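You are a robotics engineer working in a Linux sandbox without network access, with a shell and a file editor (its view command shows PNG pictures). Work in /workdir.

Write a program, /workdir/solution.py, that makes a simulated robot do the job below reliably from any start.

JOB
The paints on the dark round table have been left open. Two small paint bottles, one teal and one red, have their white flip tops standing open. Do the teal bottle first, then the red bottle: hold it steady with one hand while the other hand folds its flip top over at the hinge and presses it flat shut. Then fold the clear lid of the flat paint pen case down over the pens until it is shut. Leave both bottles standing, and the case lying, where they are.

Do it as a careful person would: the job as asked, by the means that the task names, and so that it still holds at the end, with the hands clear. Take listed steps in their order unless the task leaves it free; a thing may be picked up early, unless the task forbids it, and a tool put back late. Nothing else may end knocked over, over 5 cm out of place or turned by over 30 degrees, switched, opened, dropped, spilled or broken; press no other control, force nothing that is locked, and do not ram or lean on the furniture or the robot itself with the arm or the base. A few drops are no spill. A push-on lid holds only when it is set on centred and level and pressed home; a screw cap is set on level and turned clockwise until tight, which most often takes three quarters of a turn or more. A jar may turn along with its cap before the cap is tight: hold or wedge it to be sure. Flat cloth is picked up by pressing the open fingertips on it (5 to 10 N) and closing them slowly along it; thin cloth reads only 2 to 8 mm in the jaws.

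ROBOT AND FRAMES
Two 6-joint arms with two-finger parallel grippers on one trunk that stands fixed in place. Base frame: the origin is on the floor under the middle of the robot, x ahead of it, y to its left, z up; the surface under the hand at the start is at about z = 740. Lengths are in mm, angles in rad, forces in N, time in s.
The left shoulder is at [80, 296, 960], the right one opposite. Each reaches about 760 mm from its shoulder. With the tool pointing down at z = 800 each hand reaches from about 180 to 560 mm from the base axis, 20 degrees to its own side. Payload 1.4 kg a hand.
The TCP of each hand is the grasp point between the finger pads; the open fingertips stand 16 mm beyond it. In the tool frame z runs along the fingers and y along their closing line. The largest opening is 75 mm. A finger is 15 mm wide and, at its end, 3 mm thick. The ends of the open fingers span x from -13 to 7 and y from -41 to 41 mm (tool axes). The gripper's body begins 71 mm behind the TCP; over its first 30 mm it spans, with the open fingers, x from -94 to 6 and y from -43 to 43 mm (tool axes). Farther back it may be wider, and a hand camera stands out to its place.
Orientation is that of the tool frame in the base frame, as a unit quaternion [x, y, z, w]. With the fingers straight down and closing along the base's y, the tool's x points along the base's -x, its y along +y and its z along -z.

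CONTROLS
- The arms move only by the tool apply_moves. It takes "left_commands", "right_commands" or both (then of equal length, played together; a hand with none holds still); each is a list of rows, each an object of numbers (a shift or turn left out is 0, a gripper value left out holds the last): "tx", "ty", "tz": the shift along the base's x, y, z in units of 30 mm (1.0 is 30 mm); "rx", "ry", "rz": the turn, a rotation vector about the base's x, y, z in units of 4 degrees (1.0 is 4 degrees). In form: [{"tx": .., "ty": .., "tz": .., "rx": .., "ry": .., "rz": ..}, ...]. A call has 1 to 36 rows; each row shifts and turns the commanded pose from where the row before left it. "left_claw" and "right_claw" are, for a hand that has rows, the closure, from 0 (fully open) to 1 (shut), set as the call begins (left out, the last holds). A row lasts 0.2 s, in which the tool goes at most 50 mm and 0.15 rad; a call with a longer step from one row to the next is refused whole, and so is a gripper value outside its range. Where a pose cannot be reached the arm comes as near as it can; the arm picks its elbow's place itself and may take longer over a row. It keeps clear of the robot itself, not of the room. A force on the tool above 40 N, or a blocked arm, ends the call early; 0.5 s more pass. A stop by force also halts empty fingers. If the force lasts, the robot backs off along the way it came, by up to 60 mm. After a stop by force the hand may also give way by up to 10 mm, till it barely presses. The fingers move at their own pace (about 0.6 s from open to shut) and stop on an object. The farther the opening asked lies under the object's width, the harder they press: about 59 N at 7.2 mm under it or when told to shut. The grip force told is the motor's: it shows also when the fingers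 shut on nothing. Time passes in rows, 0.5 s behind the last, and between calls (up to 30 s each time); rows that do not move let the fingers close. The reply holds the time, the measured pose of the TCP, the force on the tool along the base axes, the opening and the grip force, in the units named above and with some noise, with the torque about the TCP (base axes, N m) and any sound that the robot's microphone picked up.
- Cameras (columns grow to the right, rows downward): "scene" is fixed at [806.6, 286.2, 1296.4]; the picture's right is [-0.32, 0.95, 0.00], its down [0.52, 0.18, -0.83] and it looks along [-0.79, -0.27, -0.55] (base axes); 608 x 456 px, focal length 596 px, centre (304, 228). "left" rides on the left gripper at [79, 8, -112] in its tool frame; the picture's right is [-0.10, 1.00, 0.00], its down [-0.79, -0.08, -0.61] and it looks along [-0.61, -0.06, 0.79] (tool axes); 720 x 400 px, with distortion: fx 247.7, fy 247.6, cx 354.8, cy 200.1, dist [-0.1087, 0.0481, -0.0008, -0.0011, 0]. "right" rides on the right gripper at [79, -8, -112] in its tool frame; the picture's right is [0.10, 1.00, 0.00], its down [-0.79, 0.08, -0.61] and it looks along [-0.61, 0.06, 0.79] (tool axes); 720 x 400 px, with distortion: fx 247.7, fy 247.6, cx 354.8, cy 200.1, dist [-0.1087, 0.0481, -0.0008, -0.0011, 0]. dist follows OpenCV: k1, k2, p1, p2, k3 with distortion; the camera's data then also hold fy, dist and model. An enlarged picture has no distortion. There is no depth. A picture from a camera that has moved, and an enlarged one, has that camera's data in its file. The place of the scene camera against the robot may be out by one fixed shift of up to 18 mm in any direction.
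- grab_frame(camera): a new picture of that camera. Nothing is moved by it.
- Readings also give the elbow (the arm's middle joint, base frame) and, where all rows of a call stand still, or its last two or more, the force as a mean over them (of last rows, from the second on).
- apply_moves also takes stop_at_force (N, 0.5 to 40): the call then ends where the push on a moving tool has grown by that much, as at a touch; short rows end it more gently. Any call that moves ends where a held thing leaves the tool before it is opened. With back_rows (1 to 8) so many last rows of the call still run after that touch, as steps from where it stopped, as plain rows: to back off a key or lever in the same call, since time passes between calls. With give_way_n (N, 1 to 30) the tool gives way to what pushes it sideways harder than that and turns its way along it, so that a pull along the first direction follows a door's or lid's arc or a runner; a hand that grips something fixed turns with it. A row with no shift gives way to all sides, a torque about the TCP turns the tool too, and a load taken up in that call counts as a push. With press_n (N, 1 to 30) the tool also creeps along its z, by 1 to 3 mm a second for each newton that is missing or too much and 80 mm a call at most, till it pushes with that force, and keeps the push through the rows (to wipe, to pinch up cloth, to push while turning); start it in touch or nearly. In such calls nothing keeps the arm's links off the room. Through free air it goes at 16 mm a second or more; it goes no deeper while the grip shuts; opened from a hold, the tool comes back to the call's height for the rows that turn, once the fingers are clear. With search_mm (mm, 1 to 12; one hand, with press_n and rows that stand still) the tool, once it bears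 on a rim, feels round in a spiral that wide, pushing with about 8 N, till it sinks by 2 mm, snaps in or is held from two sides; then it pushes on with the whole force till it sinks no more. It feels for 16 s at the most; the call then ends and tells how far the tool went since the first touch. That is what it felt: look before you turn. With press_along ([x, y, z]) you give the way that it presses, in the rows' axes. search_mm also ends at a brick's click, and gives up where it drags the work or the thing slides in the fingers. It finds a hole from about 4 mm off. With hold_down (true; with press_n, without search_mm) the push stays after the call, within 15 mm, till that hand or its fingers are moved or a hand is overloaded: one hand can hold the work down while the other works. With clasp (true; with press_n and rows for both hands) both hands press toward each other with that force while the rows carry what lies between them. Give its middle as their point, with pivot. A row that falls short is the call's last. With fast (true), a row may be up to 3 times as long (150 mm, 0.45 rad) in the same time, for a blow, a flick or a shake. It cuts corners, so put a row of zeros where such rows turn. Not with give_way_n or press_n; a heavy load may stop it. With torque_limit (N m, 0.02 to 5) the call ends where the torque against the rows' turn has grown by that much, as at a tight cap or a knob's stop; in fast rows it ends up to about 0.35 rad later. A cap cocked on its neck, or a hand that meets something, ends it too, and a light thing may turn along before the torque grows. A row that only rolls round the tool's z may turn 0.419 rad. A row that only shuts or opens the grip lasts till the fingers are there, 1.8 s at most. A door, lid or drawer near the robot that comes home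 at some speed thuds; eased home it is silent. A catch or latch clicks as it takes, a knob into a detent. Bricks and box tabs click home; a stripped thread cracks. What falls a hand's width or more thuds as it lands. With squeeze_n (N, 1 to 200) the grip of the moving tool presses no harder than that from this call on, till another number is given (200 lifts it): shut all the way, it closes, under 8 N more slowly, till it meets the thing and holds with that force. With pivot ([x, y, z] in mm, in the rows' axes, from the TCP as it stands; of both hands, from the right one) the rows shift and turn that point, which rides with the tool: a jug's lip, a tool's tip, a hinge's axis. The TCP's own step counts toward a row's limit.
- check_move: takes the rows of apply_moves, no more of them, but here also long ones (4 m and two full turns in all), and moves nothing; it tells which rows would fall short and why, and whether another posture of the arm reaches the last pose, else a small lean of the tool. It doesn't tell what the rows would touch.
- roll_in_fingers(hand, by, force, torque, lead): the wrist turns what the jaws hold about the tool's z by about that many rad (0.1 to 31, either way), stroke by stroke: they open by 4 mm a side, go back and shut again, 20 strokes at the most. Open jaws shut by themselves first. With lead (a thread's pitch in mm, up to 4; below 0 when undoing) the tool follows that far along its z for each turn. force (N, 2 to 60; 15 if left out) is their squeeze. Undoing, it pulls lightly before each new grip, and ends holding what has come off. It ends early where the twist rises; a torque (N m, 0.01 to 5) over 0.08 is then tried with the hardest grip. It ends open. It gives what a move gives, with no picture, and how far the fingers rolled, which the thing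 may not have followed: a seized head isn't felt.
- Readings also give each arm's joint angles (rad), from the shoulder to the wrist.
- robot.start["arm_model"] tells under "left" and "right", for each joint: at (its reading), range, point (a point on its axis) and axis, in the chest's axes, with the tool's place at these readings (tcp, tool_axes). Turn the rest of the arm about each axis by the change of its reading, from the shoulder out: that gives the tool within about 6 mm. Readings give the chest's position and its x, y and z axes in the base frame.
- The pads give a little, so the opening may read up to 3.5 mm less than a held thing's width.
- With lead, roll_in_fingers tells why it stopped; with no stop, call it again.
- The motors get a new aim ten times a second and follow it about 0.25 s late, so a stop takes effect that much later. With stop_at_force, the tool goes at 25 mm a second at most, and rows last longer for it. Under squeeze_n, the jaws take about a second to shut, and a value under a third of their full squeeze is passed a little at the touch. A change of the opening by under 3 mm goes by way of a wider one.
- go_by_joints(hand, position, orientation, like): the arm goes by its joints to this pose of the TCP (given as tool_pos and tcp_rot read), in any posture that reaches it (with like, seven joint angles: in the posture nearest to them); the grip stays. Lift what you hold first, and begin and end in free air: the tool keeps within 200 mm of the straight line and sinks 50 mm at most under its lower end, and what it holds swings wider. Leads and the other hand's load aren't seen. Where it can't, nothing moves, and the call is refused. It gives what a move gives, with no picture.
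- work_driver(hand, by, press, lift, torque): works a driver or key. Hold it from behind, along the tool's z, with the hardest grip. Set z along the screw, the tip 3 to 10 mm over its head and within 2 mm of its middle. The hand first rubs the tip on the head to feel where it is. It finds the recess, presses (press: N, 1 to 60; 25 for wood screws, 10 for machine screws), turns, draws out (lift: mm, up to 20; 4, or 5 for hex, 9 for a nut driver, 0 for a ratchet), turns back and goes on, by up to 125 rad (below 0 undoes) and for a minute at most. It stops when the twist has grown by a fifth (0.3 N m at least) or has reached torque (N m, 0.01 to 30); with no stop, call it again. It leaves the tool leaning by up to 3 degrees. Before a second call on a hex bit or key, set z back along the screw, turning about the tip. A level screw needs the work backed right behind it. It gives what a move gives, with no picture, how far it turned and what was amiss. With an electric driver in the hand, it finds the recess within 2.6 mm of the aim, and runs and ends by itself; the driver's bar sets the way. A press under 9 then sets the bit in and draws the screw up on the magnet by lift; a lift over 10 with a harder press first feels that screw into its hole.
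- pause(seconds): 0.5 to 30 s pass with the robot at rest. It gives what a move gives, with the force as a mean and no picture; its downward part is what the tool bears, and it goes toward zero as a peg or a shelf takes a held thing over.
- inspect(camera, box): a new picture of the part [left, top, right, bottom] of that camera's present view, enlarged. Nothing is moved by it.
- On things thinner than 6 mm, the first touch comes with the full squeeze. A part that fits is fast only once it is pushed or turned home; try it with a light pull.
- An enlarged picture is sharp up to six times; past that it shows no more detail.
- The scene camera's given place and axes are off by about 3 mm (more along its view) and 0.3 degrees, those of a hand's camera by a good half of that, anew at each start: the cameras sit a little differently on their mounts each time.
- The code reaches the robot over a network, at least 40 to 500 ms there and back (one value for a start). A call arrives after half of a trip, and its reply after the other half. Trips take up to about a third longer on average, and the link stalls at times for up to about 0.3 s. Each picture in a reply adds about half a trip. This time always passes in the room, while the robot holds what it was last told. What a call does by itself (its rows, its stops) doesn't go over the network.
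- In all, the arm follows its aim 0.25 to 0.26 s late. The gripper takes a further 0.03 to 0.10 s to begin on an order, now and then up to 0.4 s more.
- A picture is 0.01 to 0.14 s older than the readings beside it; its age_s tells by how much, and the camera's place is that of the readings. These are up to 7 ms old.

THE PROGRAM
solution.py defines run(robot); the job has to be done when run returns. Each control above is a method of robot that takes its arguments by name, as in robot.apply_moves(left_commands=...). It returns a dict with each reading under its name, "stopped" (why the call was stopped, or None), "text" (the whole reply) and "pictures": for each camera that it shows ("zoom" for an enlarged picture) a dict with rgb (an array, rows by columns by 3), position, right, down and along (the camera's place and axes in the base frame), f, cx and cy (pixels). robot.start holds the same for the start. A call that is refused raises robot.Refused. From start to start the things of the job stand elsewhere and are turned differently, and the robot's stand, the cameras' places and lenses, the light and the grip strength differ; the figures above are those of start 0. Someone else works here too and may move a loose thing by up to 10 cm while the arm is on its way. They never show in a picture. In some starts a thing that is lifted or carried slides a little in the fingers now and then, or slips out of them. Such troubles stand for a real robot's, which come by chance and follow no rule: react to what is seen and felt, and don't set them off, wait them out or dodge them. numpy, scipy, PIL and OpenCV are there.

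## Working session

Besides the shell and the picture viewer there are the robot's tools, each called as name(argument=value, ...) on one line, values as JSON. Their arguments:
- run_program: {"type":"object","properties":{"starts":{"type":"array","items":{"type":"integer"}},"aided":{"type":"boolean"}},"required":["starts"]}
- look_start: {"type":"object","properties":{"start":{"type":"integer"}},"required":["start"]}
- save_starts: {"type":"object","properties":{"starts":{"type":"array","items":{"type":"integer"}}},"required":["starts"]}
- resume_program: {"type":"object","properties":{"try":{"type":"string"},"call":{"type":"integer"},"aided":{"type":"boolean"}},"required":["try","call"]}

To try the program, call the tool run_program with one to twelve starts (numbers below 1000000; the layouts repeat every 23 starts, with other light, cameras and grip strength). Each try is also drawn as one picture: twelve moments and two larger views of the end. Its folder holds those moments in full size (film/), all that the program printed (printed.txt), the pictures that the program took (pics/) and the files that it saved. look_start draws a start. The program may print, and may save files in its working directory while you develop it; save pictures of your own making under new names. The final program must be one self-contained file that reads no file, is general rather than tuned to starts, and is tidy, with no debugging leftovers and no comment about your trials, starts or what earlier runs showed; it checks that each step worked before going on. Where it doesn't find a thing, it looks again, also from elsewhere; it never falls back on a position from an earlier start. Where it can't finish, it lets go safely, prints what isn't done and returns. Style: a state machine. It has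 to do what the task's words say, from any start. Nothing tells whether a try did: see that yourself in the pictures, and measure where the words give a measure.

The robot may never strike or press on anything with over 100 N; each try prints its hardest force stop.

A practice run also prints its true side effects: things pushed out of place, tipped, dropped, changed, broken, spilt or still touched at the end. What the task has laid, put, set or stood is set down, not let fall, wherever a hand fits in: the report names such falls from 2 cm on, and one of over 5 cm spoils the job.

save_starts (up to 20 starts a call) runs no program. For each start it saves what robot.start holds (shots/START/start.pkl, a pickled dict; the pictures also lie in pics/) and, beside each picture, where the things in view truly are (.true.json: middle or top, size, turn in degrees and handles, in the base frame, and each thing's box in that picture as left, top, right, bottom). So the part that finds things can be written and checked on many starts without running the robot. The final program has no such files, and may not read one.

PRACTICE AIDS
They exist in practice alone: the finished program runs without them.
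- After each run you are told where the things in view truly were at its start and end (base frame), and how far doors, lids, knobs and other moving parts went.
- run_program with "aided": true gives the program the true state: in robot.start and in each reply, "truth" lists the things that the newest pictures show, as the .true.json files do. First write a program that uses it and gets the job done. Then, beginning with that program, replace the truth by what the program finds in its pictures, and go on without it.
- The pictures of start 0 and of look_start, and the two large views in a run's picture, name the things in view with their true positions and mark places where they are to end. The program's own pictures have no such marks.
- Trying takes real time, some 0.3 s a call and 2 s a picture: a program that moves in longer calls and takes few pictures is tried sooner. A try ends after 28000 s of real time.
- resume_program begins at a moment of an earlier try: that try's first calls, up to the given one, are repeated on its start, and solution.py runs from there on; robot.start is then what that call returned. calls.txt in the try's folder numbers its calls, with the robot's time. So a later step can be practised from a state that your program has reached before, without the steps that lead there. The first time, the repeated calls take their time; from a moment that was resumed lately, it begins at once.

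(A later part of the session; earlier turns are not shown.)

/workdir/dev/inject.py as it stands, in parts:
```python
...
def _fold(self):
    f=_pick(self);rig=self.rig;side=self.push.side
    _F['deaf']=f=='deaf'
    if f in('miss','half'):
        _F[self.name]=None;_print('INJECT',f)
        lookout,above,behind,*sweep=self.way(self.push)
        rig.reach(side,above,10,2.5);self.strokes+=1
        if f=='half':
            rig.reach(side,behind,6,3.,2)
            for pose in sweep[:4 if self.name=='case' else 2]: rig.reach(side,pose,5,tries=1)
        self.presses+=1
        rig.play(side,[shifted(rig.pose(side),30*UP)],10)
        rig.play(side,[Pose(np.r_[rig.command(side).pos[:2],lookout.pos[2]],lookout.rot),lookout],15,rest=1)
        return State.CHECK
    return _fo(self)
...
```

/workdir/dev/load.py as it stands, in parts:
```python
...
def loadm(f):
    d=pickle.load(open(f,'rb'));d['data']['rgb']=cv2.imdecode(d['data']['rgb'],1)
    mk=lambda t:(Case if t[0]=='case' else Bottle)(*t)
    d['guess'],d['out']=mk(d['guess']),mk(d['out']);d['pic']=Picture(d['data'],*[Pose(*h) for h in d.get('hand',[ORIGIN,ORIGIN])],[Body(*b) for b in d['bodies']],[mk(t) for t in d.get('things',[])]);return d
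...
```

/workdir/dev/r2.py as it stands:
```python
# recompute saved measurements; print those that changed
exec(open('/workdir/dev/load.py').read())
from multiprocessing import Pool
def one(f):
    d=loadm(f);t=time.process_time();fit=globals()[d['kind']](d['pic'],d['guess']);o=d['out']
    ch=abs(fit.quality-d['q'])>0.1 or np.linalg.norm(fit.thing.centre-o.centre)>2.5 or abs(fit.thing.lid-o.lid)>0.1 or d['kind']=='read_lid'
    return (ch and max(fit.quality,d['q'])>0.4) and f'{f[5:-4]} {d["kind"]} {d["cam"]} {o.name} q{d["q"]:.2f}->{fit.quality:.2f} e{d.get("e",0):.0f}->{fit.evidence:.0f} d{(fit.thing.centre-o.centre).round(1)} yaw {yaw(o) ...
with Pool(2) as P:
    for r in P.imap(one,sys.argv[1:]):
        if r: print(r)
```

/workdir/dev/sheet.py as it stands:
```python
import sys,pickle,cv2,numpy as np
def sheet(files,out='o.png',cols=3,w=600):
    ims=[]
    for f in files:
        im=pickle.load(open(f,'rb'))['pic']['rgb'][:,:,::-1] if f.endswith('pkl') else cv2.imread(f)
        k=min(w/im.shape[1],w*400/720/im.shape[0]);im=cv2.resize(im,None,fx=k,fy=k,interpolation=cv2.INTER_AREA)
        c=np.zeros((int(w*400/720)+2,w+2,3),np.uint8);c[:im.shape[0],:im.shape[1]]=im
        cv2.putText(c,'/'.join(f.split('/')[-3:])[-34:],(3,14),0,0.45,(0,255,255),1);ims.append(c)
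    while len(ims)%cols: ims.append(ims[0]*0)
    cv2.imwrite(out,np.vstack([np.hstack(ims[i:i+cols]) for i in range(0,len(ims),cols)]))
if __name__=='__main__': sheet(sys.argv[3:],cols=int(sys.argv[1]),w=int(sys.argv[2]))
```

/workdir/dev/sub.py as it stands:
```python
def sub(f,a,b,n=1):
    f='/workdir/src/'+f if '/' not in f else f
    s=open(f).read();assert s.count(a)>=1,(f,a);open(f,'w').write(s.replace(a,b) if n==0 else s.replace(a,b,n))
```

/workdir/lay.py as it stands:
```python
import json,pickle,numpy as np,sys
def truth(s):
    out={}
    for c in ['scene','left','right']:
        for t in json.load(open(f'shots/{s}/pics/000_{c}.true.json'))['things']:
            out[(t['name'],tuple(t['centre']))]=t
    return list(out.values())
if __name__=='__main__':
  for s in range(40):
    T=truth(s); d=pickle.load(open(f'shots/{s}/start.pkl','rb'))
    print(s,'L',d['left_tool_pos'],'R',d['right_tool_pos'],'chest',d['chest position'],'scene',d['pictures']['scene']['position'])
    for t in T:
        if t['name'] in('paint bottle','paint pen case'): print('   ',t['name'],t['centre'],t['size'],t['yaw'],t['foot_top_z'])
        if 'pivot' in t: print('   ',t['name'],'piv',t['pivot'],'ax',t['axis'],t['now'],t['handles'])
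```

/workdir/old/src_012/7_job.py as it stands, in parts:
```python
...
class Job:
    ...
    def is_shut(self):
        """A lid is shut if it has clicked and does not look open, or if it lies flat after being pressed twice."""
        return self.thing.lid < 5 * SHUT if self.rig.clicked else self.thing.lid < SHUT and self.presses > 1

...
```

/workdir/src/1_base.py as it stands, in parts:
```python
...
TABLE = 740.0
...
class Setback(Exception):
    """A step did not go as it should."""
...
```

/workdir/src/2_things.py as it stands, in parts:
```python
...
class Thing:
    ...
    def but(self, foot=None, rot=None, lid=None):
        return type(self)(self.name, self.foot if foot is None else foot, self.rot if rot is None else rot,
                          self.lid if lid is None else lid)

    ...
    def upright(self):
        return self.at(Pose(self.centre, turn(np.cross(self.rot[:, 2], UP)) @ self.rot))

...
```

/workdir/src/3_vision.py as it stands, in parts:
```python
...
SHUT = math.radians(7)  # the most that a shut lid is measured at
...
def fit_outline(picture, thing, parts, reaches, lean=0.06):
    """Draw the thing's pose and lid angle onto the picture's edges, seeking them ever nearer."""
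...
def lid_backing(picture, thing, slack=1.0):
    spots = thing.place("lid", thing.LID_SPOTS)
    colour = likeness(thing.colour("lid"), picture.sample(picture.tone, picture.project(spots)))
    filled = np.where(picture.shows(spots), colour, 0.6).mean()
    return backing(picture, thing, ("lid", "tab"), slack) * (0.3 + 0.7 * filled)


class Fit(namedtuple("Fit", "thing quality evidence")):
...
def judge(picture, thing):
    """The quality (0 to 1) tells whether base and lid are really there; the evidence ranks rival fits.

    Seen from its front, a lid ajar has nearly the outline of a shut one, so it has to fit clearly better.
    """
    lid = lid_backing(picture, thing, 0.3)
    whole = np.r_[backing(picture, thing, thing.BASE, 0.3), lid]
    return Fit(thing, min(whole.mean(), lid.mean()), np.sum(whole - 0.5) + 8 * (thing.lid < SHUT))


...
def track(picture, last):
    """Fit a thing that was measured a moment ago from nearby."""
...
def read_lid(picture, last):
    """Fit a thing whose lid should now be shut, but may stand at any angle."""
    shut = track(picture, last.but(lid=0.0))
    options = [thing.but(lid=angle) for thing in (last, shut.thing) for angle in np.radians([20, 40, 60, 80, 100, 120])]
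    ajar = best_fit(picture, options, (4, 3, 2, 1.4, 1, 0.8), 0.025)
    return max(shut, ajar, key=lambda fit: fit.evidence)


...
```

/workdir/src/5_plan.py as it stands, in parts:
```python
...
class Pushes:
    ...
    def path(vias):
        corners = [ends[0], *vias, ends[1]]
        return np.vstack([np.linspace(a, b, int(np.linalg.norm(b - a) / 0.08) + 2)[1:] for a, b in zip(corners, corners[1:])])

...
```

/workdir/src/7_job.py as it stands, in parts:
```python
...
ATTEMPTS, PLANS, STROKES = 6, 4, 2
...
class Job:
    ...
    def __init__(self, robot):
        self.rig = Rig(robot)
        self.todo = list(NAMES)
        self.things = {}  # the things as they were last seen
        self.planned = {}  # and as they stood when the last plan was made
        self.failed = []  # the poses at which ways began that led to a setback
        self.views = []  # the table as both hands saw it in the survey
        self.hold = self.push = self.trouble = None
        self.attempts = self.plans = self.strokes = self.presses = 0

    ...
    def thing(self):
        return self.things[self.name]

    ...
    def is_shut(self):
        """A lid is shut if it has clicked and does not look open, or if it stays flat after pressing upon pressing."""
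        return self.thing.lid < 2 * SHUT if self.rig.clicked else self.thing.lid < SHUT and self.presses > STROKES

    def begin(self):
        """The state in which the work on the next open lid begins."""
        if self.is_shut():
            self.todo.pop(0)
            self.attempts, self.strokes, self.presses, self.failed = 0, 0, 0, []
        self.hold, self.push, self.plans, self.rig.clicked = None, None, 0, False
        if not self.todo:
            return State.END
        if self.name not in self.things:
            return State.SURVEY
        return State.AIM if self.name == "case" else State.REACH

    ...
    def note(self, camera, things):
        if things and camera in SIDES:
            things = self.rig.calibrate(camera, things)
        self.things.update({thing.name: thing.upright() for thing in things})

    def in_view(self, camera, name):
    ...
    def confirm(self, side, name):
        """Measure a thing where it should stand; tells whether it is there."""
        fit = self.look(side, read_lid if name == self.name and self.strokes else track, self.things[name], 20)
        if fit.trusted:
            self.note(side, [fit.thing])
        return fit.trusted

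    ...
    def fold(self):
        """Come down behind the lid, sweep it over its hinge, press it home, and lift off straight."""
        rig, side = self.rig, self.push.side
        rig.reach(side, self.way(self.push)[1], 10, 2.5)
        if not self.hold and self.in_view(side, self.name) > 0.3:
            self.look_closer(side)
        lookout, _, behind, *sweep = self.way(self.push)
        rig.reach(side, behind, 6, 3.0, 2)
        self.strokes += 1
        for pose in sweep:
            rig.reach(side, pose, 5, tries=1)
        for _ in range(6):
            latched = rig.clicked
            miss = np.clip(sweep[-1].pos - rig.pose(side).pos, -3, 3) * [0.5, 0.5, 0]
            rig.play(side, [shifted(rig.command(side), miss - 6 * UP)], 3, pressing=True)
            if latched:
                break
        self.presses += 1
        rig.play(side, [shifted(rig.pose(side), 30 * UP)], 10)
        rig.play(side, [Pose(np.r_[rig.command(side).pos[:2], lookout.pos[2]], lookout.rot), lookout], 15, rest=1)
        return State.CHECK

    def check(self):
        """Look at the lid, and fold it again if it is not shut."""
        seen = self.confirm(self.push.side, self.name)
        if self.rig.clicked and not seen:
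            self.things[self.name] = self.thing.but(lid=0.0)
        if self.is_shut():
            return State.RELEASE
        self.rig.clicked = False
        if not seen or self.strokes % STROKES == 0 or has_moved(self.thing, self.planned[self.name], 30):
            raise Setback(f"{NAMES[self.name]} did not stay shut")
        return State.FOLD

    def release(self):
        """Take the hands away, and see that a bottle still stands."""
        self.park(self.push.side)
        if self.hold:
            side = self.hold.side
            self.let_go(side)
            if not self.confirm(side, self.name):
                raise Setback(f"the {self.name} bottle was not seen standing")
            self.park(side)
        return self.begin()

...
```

View /workdir/o.png

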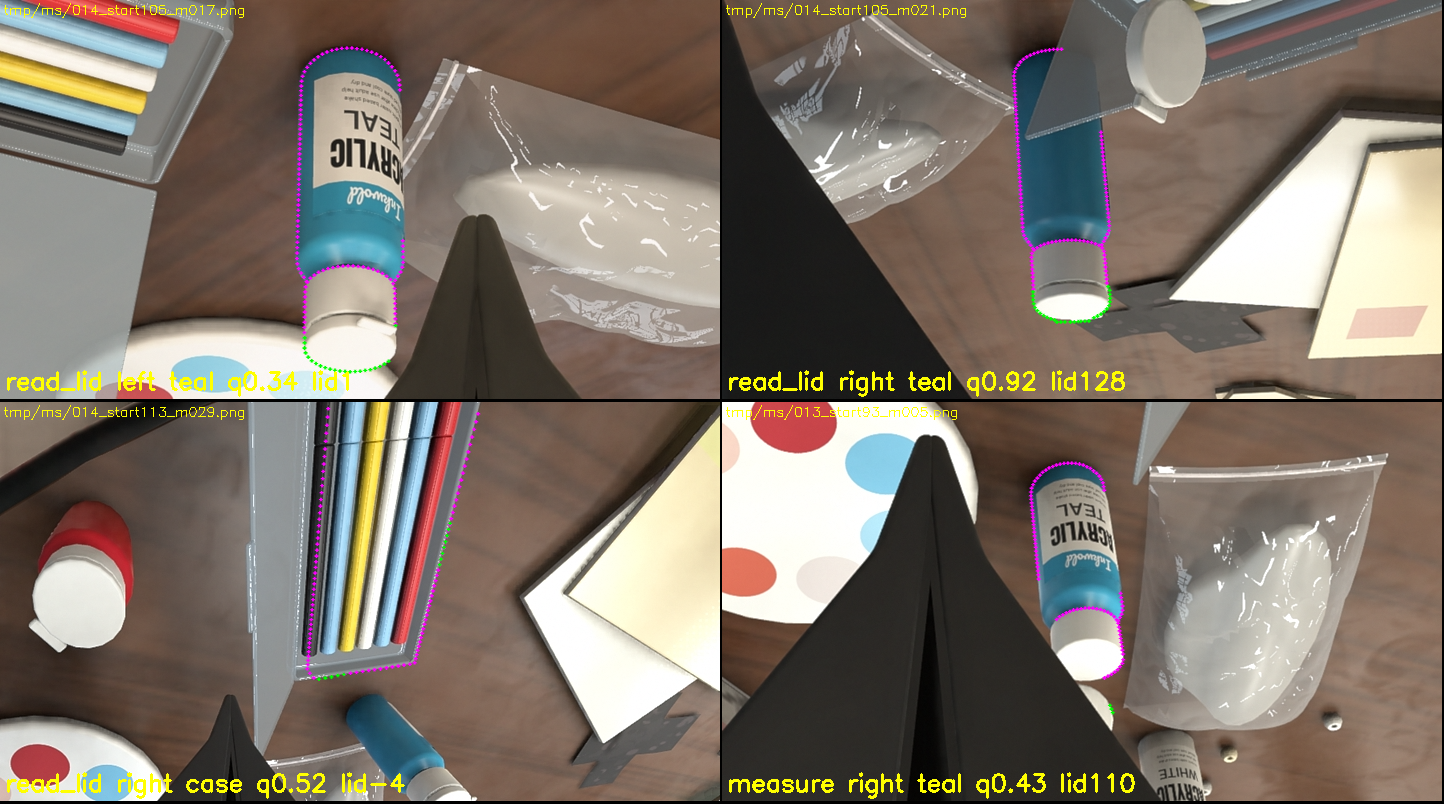

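```bash
cd /workdir && cat > dev/r4.py <<'E'
exec(open('/workdir/dev/load.py').read())
from multiprocessing import Pool
def one(f):
    d=pickle.load(open(f,'rb'))
    if d['kind']!='read_lid': return
    d=loadm(f);p,last=d['pic'],d['guess']
    shut=track(p,last.but(lid=0.))
    fits=[judge(p,fit_outline(p,t.but(lid=a),t.PARTS,(4,3,2,1.4,1,.8),.025)) for t in(last,shut.thing) for a in np.radians([20,40,60,80,100,120])]
    aj=max([x for x in fits if x.thing.lid>2*SHUT],key=lambda x:x.evidence)
    return aj.evidence-shut.evidence,f'{f[5:-4]} {d["state"]} {last.name} shut q{shut.quality:.2f} e{shut.evidence:.0f} lid{math.degrees(shut.thing.lid):.0f} z{shut.thing.foot[2]-TABLE:.0f}| ajar q{aj.quality:.2f} e{aj.evidence:.0f} lid{math.degrees(aj.thing.lid):.0f} z{aj.thing.foot[2]-TABLE:.0f}'
with Pool(2) as P: R=sorted(filter(None,P.map(one,sys.argv[1:],4)),reverse=True)
print(len(R))
for a,b in R[:24]: print(f'{a:5.1f}',b)
print(np.round(np.percentile([a for a,b in R[24:]],[0,25,50,75,100])))
E
python dev/r4.py runs/01[234]_start*/m*.pkl
```

```text
177
 32.9 014_start113/m036 fold case shut q0.59 e12 lid-0 z-0| ajar q0.94 e44 lid120 z5
 16.0 014_start102/m023 check red shut q0.74 e30 lid68 z-6| ajar q0.87 e46 lid113 z0
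  3.4 014_start113/m013 check teal shut q0.84 e41 lid111 z1| ajar q0.85 e44 lid109 z2
  2.9 014_start103/m019 survey teal shut q0.91 e71 lid-0 z-3| ajar q0.92 e74 lid128 z-6
  2.5 014_start105/m021 survey teal shut q0.91 e73 lid0 z-4| ajar q0.92 e75 lid128 z-7
  1.5 014_start102/m014 check teal shut q0.91 e52 lid53 z2| ajar q0.92 e54 lid54 z2
  1.0 014_start103/m033 check red shut q0.92 e59 lid110 z2| ajar q0.93 e60 lid109 z3
  0.6 014_start110/m023 check red shut q0.92 e59 lid109 z3| ajar q0.93 e59 lid111 z2
 -0.2 014_start113/m028 check case shut q0.95 e84 lid122 z-1| ajar q0.95 e84 lid121 z-1
 -0.6 012_start89/m022 release teal shut q0.71 e38 lid1 z-2| ajar q0.71 e37 lid17 z-5
 -0.7 014_start113/m034 aim case shut q0.72 e71 lid111 z4| ajar q0.72 e71 lid120 z4
 -1.2 014_start113/m032 survey case shut q0.36 e12 lid8 z-1| ajar q0.43 e11 lid20 z1
 -4.6 012_start88/m014 check teal shut q0.82 e43 lid1 z0| ajar q0.87 e38 lid16 z-2
 -4.6 014_start113/m014 check teal shut q0.84 e44 lid-1 z2| ajar q0.86 e39 lid18 z-3
 -5.1 014_start105/m031 grip teal shut q0.80 e44 lid-1 z-0| ajar q0.82 e39 lid16 z-4
 -5.1 012_start86/m014 check teal shut q0.76 e39 lid-1 z3| ajar q0.78 e34 lid17 z-2
 -5.2 012_start83/m015 release teal shut q0.80 e45 lid-1 z2| ajar q0.82 e40 lid16 z-3
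 -5.2 014_start103/m023 grip teal shut q0.77 e34 lid1 z-1| ajar q0.80 e29 lid17 z-4
 -5.4 014_start113/m024 check red shut q0.84 e50 lid-2 z6| ajar q0.85 e44 lid20 z2
 -5.7 014_start105/m025 grip teal shut q0.79 e35 lid1 z-1| ajar q0.79 e30 lid19 z-4
 -5.8 014_start105/m036 release teal shut q0.81 e45 lid-1 z1| ajar q0.81 e39 lid16 z-4
 -5.9 013_start95/m014 release teal shut q0.79 e42 lid-1 z1| ajar q0.80 e36 lid16 z-4
 -5.9 012_start69/m023 release red shut q0.93 e63 lid-0 z1| ajar q0.94 e58 lid17 z-6
 -5.9 012_start86/m015 release teal shut q0.82 e48 lid-1 z1| ajar q0.83 e42 lid16 z-3
[-38. -23. -11.  -8.  -6.]
```

```bash
cd /workdir && python - <<'E'
import re,glob,numpy as np
Z=[]
for f in glob.glob('runs/01[1234]_start*/dbg.txt'):
    for l in open(f):
        m=re.match(r'\s+m\d+ (\w+) (\w+) (ok|NO)? ?q([\d.]+) e(-?\d+) (\w+) c\[\s*([-\d.]+)\s+([-\d.]+)\s+([-\d.]+)\s*\] lean\[\s*([-\d.]+)\s+([-\d.]+)',l)
        if m and float(m[4])>.45 and int(m[5])>10: Z.append((float(m[9])-(755 if m[6]=='case' else 837),np.hypot(float(m[10]),float(m[11])),float(m[4]),f[5:-8],l[:60].strip()))
Z.sort();print(len(Z));print(*Z[:4],*Z[-3:],sep='\n');print(max(Z,key=lambda z:z[1]));print(np.percentile([z[2] for z in Z],[0,1,5,25,50]))
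print(*sorted(Z,key=lambda z:z[2])[:10],sep='\n')
import sys;sys.path.insert(0,'dev')
from sub import sub
sub('3_vision.py','''    lid = lid_backing(picture, thing, 0.3)
''','''    if abs(thing.foot[2] - TABLE) > 35:
        return Fit(thing, 0.0, -np.inf)
    lid = lid_backing(picture, thing, 0.3)
''')
sub('3_vision.py','''    return max(shut, ajar, key=lambda fit: fit.evidence)
''','''    return ajar if ajar.evidence > shut.evidence + 6 * shut.trusted else shut
''')
sub('7_job.py','2 * SHUT if','5 * SHUT if')
sub('7_job.py','''            if not self.confirm(side, self.name):
                raise Setback(f"the {self.name} bottle was not seen standing")''','''            if not (self.confirm(side, self.name) and self.is_shut()):
                raise Setback(f"the {self.name} bottle was not seen standing shut")''')
sub('7_job.py','and see that a bottle still stands.','and see that a bottle still stands and is shut.')
E
sed -i "s/ or d\['kind'\]=='read_lid'//" dev/r2.py; python dev/r2.py runs/01[34]_start*/m*.pkl
```

```text
933
(-47.5, np.float64(1.3453624047073711), 0.52, '014_start113', 'm029 read_lid right ok q0.52 e55 case c[324.4  52.2 707.')
(-25.799999999999955, np.float64(3.9824615503479754), 0.72, '011_start60', 'm003 measure left ok q0.72 e52 red c[331.3 -66.3 811.2]')
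(-22.600000000000023, np.float64(3.753664875824692), 0.72, '012_start83', 'm003 measure left ok q0.72 e53 red c[331.3 -66.5 814.4]')
(-17.100000000000023, np.float64(5.246903848937962), 0.82, '014_start114', 'm047 measure right ok q0.82 e55 case c[309.2  24.4 737.9')
(24.200000000000045, np.float64(4.036087214122113), 0.71, '014_start113', 'm002 measure left ok q0.71 e36 red c[ 343.7 -146.8  861.')
(28.5, np.float64(5.300943312279428), 0.93, '012_start86', 'm005 measure right ok q0.93 e79 teal c[430.7 117.5 865.5')
(33.5, np.float64(7.1867934435323795), 0.92, '011_start58', 'm005 measure right ok q0.92 e85 teal c[426.  176.9 870.5')
(33.5, np.float64(7.1867934435323795), 0.92, '011_start58', 'm005 measure right ok q0.92 e85 teal c[426.  176.9 870.5')
[0.51   0.5832 0.736  0.84   0.9   ]
(-2.2000000000000455, np.float64(0.3), 0.51, '011_start65', 'm028 measure left ok q0.51 e65 teal c[422.6  49.9 834.8]')
(-1.1000000000000227, np.float64(1.5231546211727816), 0.51, '011_start47', 'm005 measure right ok q0.51 e45 teal c[494.  -69.8 835.9')
(-47.5, np.float64(1.3453624047073711), 0.52, '014_start113', 'm029 read_lid right ok q0.52 e55 case c[324.4  52.2 707.')
(-1.6000000000000227, np.float64(0.223606797749979), 0.53, '014_start113', 'm031 track left ok q0.53 e13 red c[ 317.  -125.9  835.4]')
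(-1.0, np.float64(0.7280109889280518), 0.53, '014_start102', 'm032 track left ok q0.53 e55 teal c[432.2 144.1 836. ] l')
(3.3999999999999773, np.float64(1.94164878389476), 0.53, '012_start69', 'm001 measure left ok q0.53 e19 teal c[440.7 154.9 840.4]')
(-4.399999999999977, np.float64(0.4), 0.55, '014_start113', 'm030 track left ok q0.55 e65 teal c[425.9  47.4 832.6] l')
(4.0, np.float64(0.3), 0.55, '011_start52', 'm030 track left ok q0.55 e35 red c[386.1 -58.2 841. ] le')
(20.700000000000045, np.float64(6.777905281132217), 0.56, '011_start58', 'm006 measure right ok q0.56 e61 red c[379.5 -16.  857.7]')
(13.200000000000045, np.float64(2.2671568097509267), 0.58, '013_start96', 'm002 measure left ok q0.58 e15 red c[ 351.7 -121.5  850.')
014_start103/m019 read_lid right teal q0.92->0.91 e74->71 d[-2.4 -6.7  3.3] yaw 71->91 lid 128->-0 1.1s
014_start105/m021 read_lid right teal q0.92->0.91 e75->73 d[-2.3 -6.1  3.1] yaw 69->88 lid 128->0 1.1s
014_start113/m029 read_lid right case q0.52->0.68 e55->40 d[-13.4 -19.8  26.9] yaw 98->98 lid -4->136 1.9s
```

```bash
cd /workdir && python - <<'E'
import sys;sys.path.insert(0,'dev')
from sub import sub
sub('3_vision.py','''    if abs(thing.foot[2] - TABLE) > 35:
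        return Fit(thing, 0.0, -np.inf)
''','')
sub('7_job.py','read_lid if name == self.name and self.strokes else track','read_lid if name in self.touched else track')
sub('7_job.py','''        self.things.update({thing.name: thing.upright() for thing in things})
''','''        for thing in things:
            self.things[thing.name] = thing.upright()
            self.touched.discard(thing.name)
''')
sub('7_job.py','''        self.failed = []  #''','''        self.touched = set()  # the things whose lids were pushed since they were last seen
        self.failed = []  #''')
sub('7_job.py','''        self.strokes += 1
''','''        self.touched.add(self.name)
''')
sub('7_job.py','self.attempts = self.plans = self.strokes = self.presses = 0','self.attempts = self.plans = self.presses = 0')
sub('7_job.py','self.attempts, self.strokes, self.presses, self.failed = 0, 0, 0, []','self.attempts, self.presses, self.failed = 0, 0, []')
sub('7_job.py','self.strokes % STROKES','self.presses % PRESSES')
sub('7_job.py','STROKES','PRESSES',0)
sub('/workdir/dev/inject.py','self.strokes+=1','self.touched.add(self.name)')
E
grep -n "strokes\|PRESSES" src/7_job.py
cat > dev/r5.py <<'E'
# release views with track instead of read_lid
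exec(open('/workdir/dev/load.py').read())
from multiprocessing import Pool
def one(f):
    d=pickle.load(open(f,'rb'))
    if d['kind']!='read_lid' or d['state']=='check': return
    d=loadm(f);x=track(d['pic'],d['guess']);o=d['out']
    return x.quality,f'{f[5:-4]} {d["state"]} {o.name} guess lid {math.degrees(d["guess"].lid):.0f} q{d["q"]:.2f}->{x.quality:.2f} e{x.evidence:.0f} lid {math.degrees(o.lid):.0f}->{math.degrees(x.thing.lid):.0f} d{np.linalg.norm(x.thing.centre-o.centre):.0f}',abs(x.thing.lid-o.lid)>.08
with Pool(2) as P: R=sorted(filter(None,P.map(one,sys.argv[1:],4)))
print(len(R))
for q,s,ch in R:
    if q<.7 or ch: print(s)
E
python dev/r5.py runs/01[234]_start*/m*.pkl
```

```text
4:ATTEMPTS, PLANS, PRESSES = 6, 4, 2
74:        return self.thing.lid < 5 * SHUT if self.rig.clicked else self.thing.lid < SHUT and self.presses > PRESSES
251:        if not seen or self.presses % PRESSES == 0 or has_moved(self.thing, self.planned[self.name], 30):
86
014_start105/m022 reach teal guess lid 128 q0.78->0.29 e20 lid -0->110 d6
014_start105/m017 survey teal guess lid -0 q0.34->0.34 e59 lid 1->1 d0
014_start113/m032 survey case guess lid -4 q0.36->0.36 e12 lid 8->8 d0
014_start103/m015 survey teal guess lid -0 q0.42->0.43 e62 lid 0->0 d0
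014_start103/m020 reach teal guess lid 128 q0.78->0.44 e20 lid -1->109 d7
014_start113/m029 fold case guess lid 122 q0.52->0.80 e46 lid -4->121 d62
014_start103/m019 survey teal guess lid -0 q0.92->0.91 e71 lid 128->-0 d8
014_start105/m021 survey teal guess lid -0 q0.92->0.91 e72 lid 128->0 d8
```

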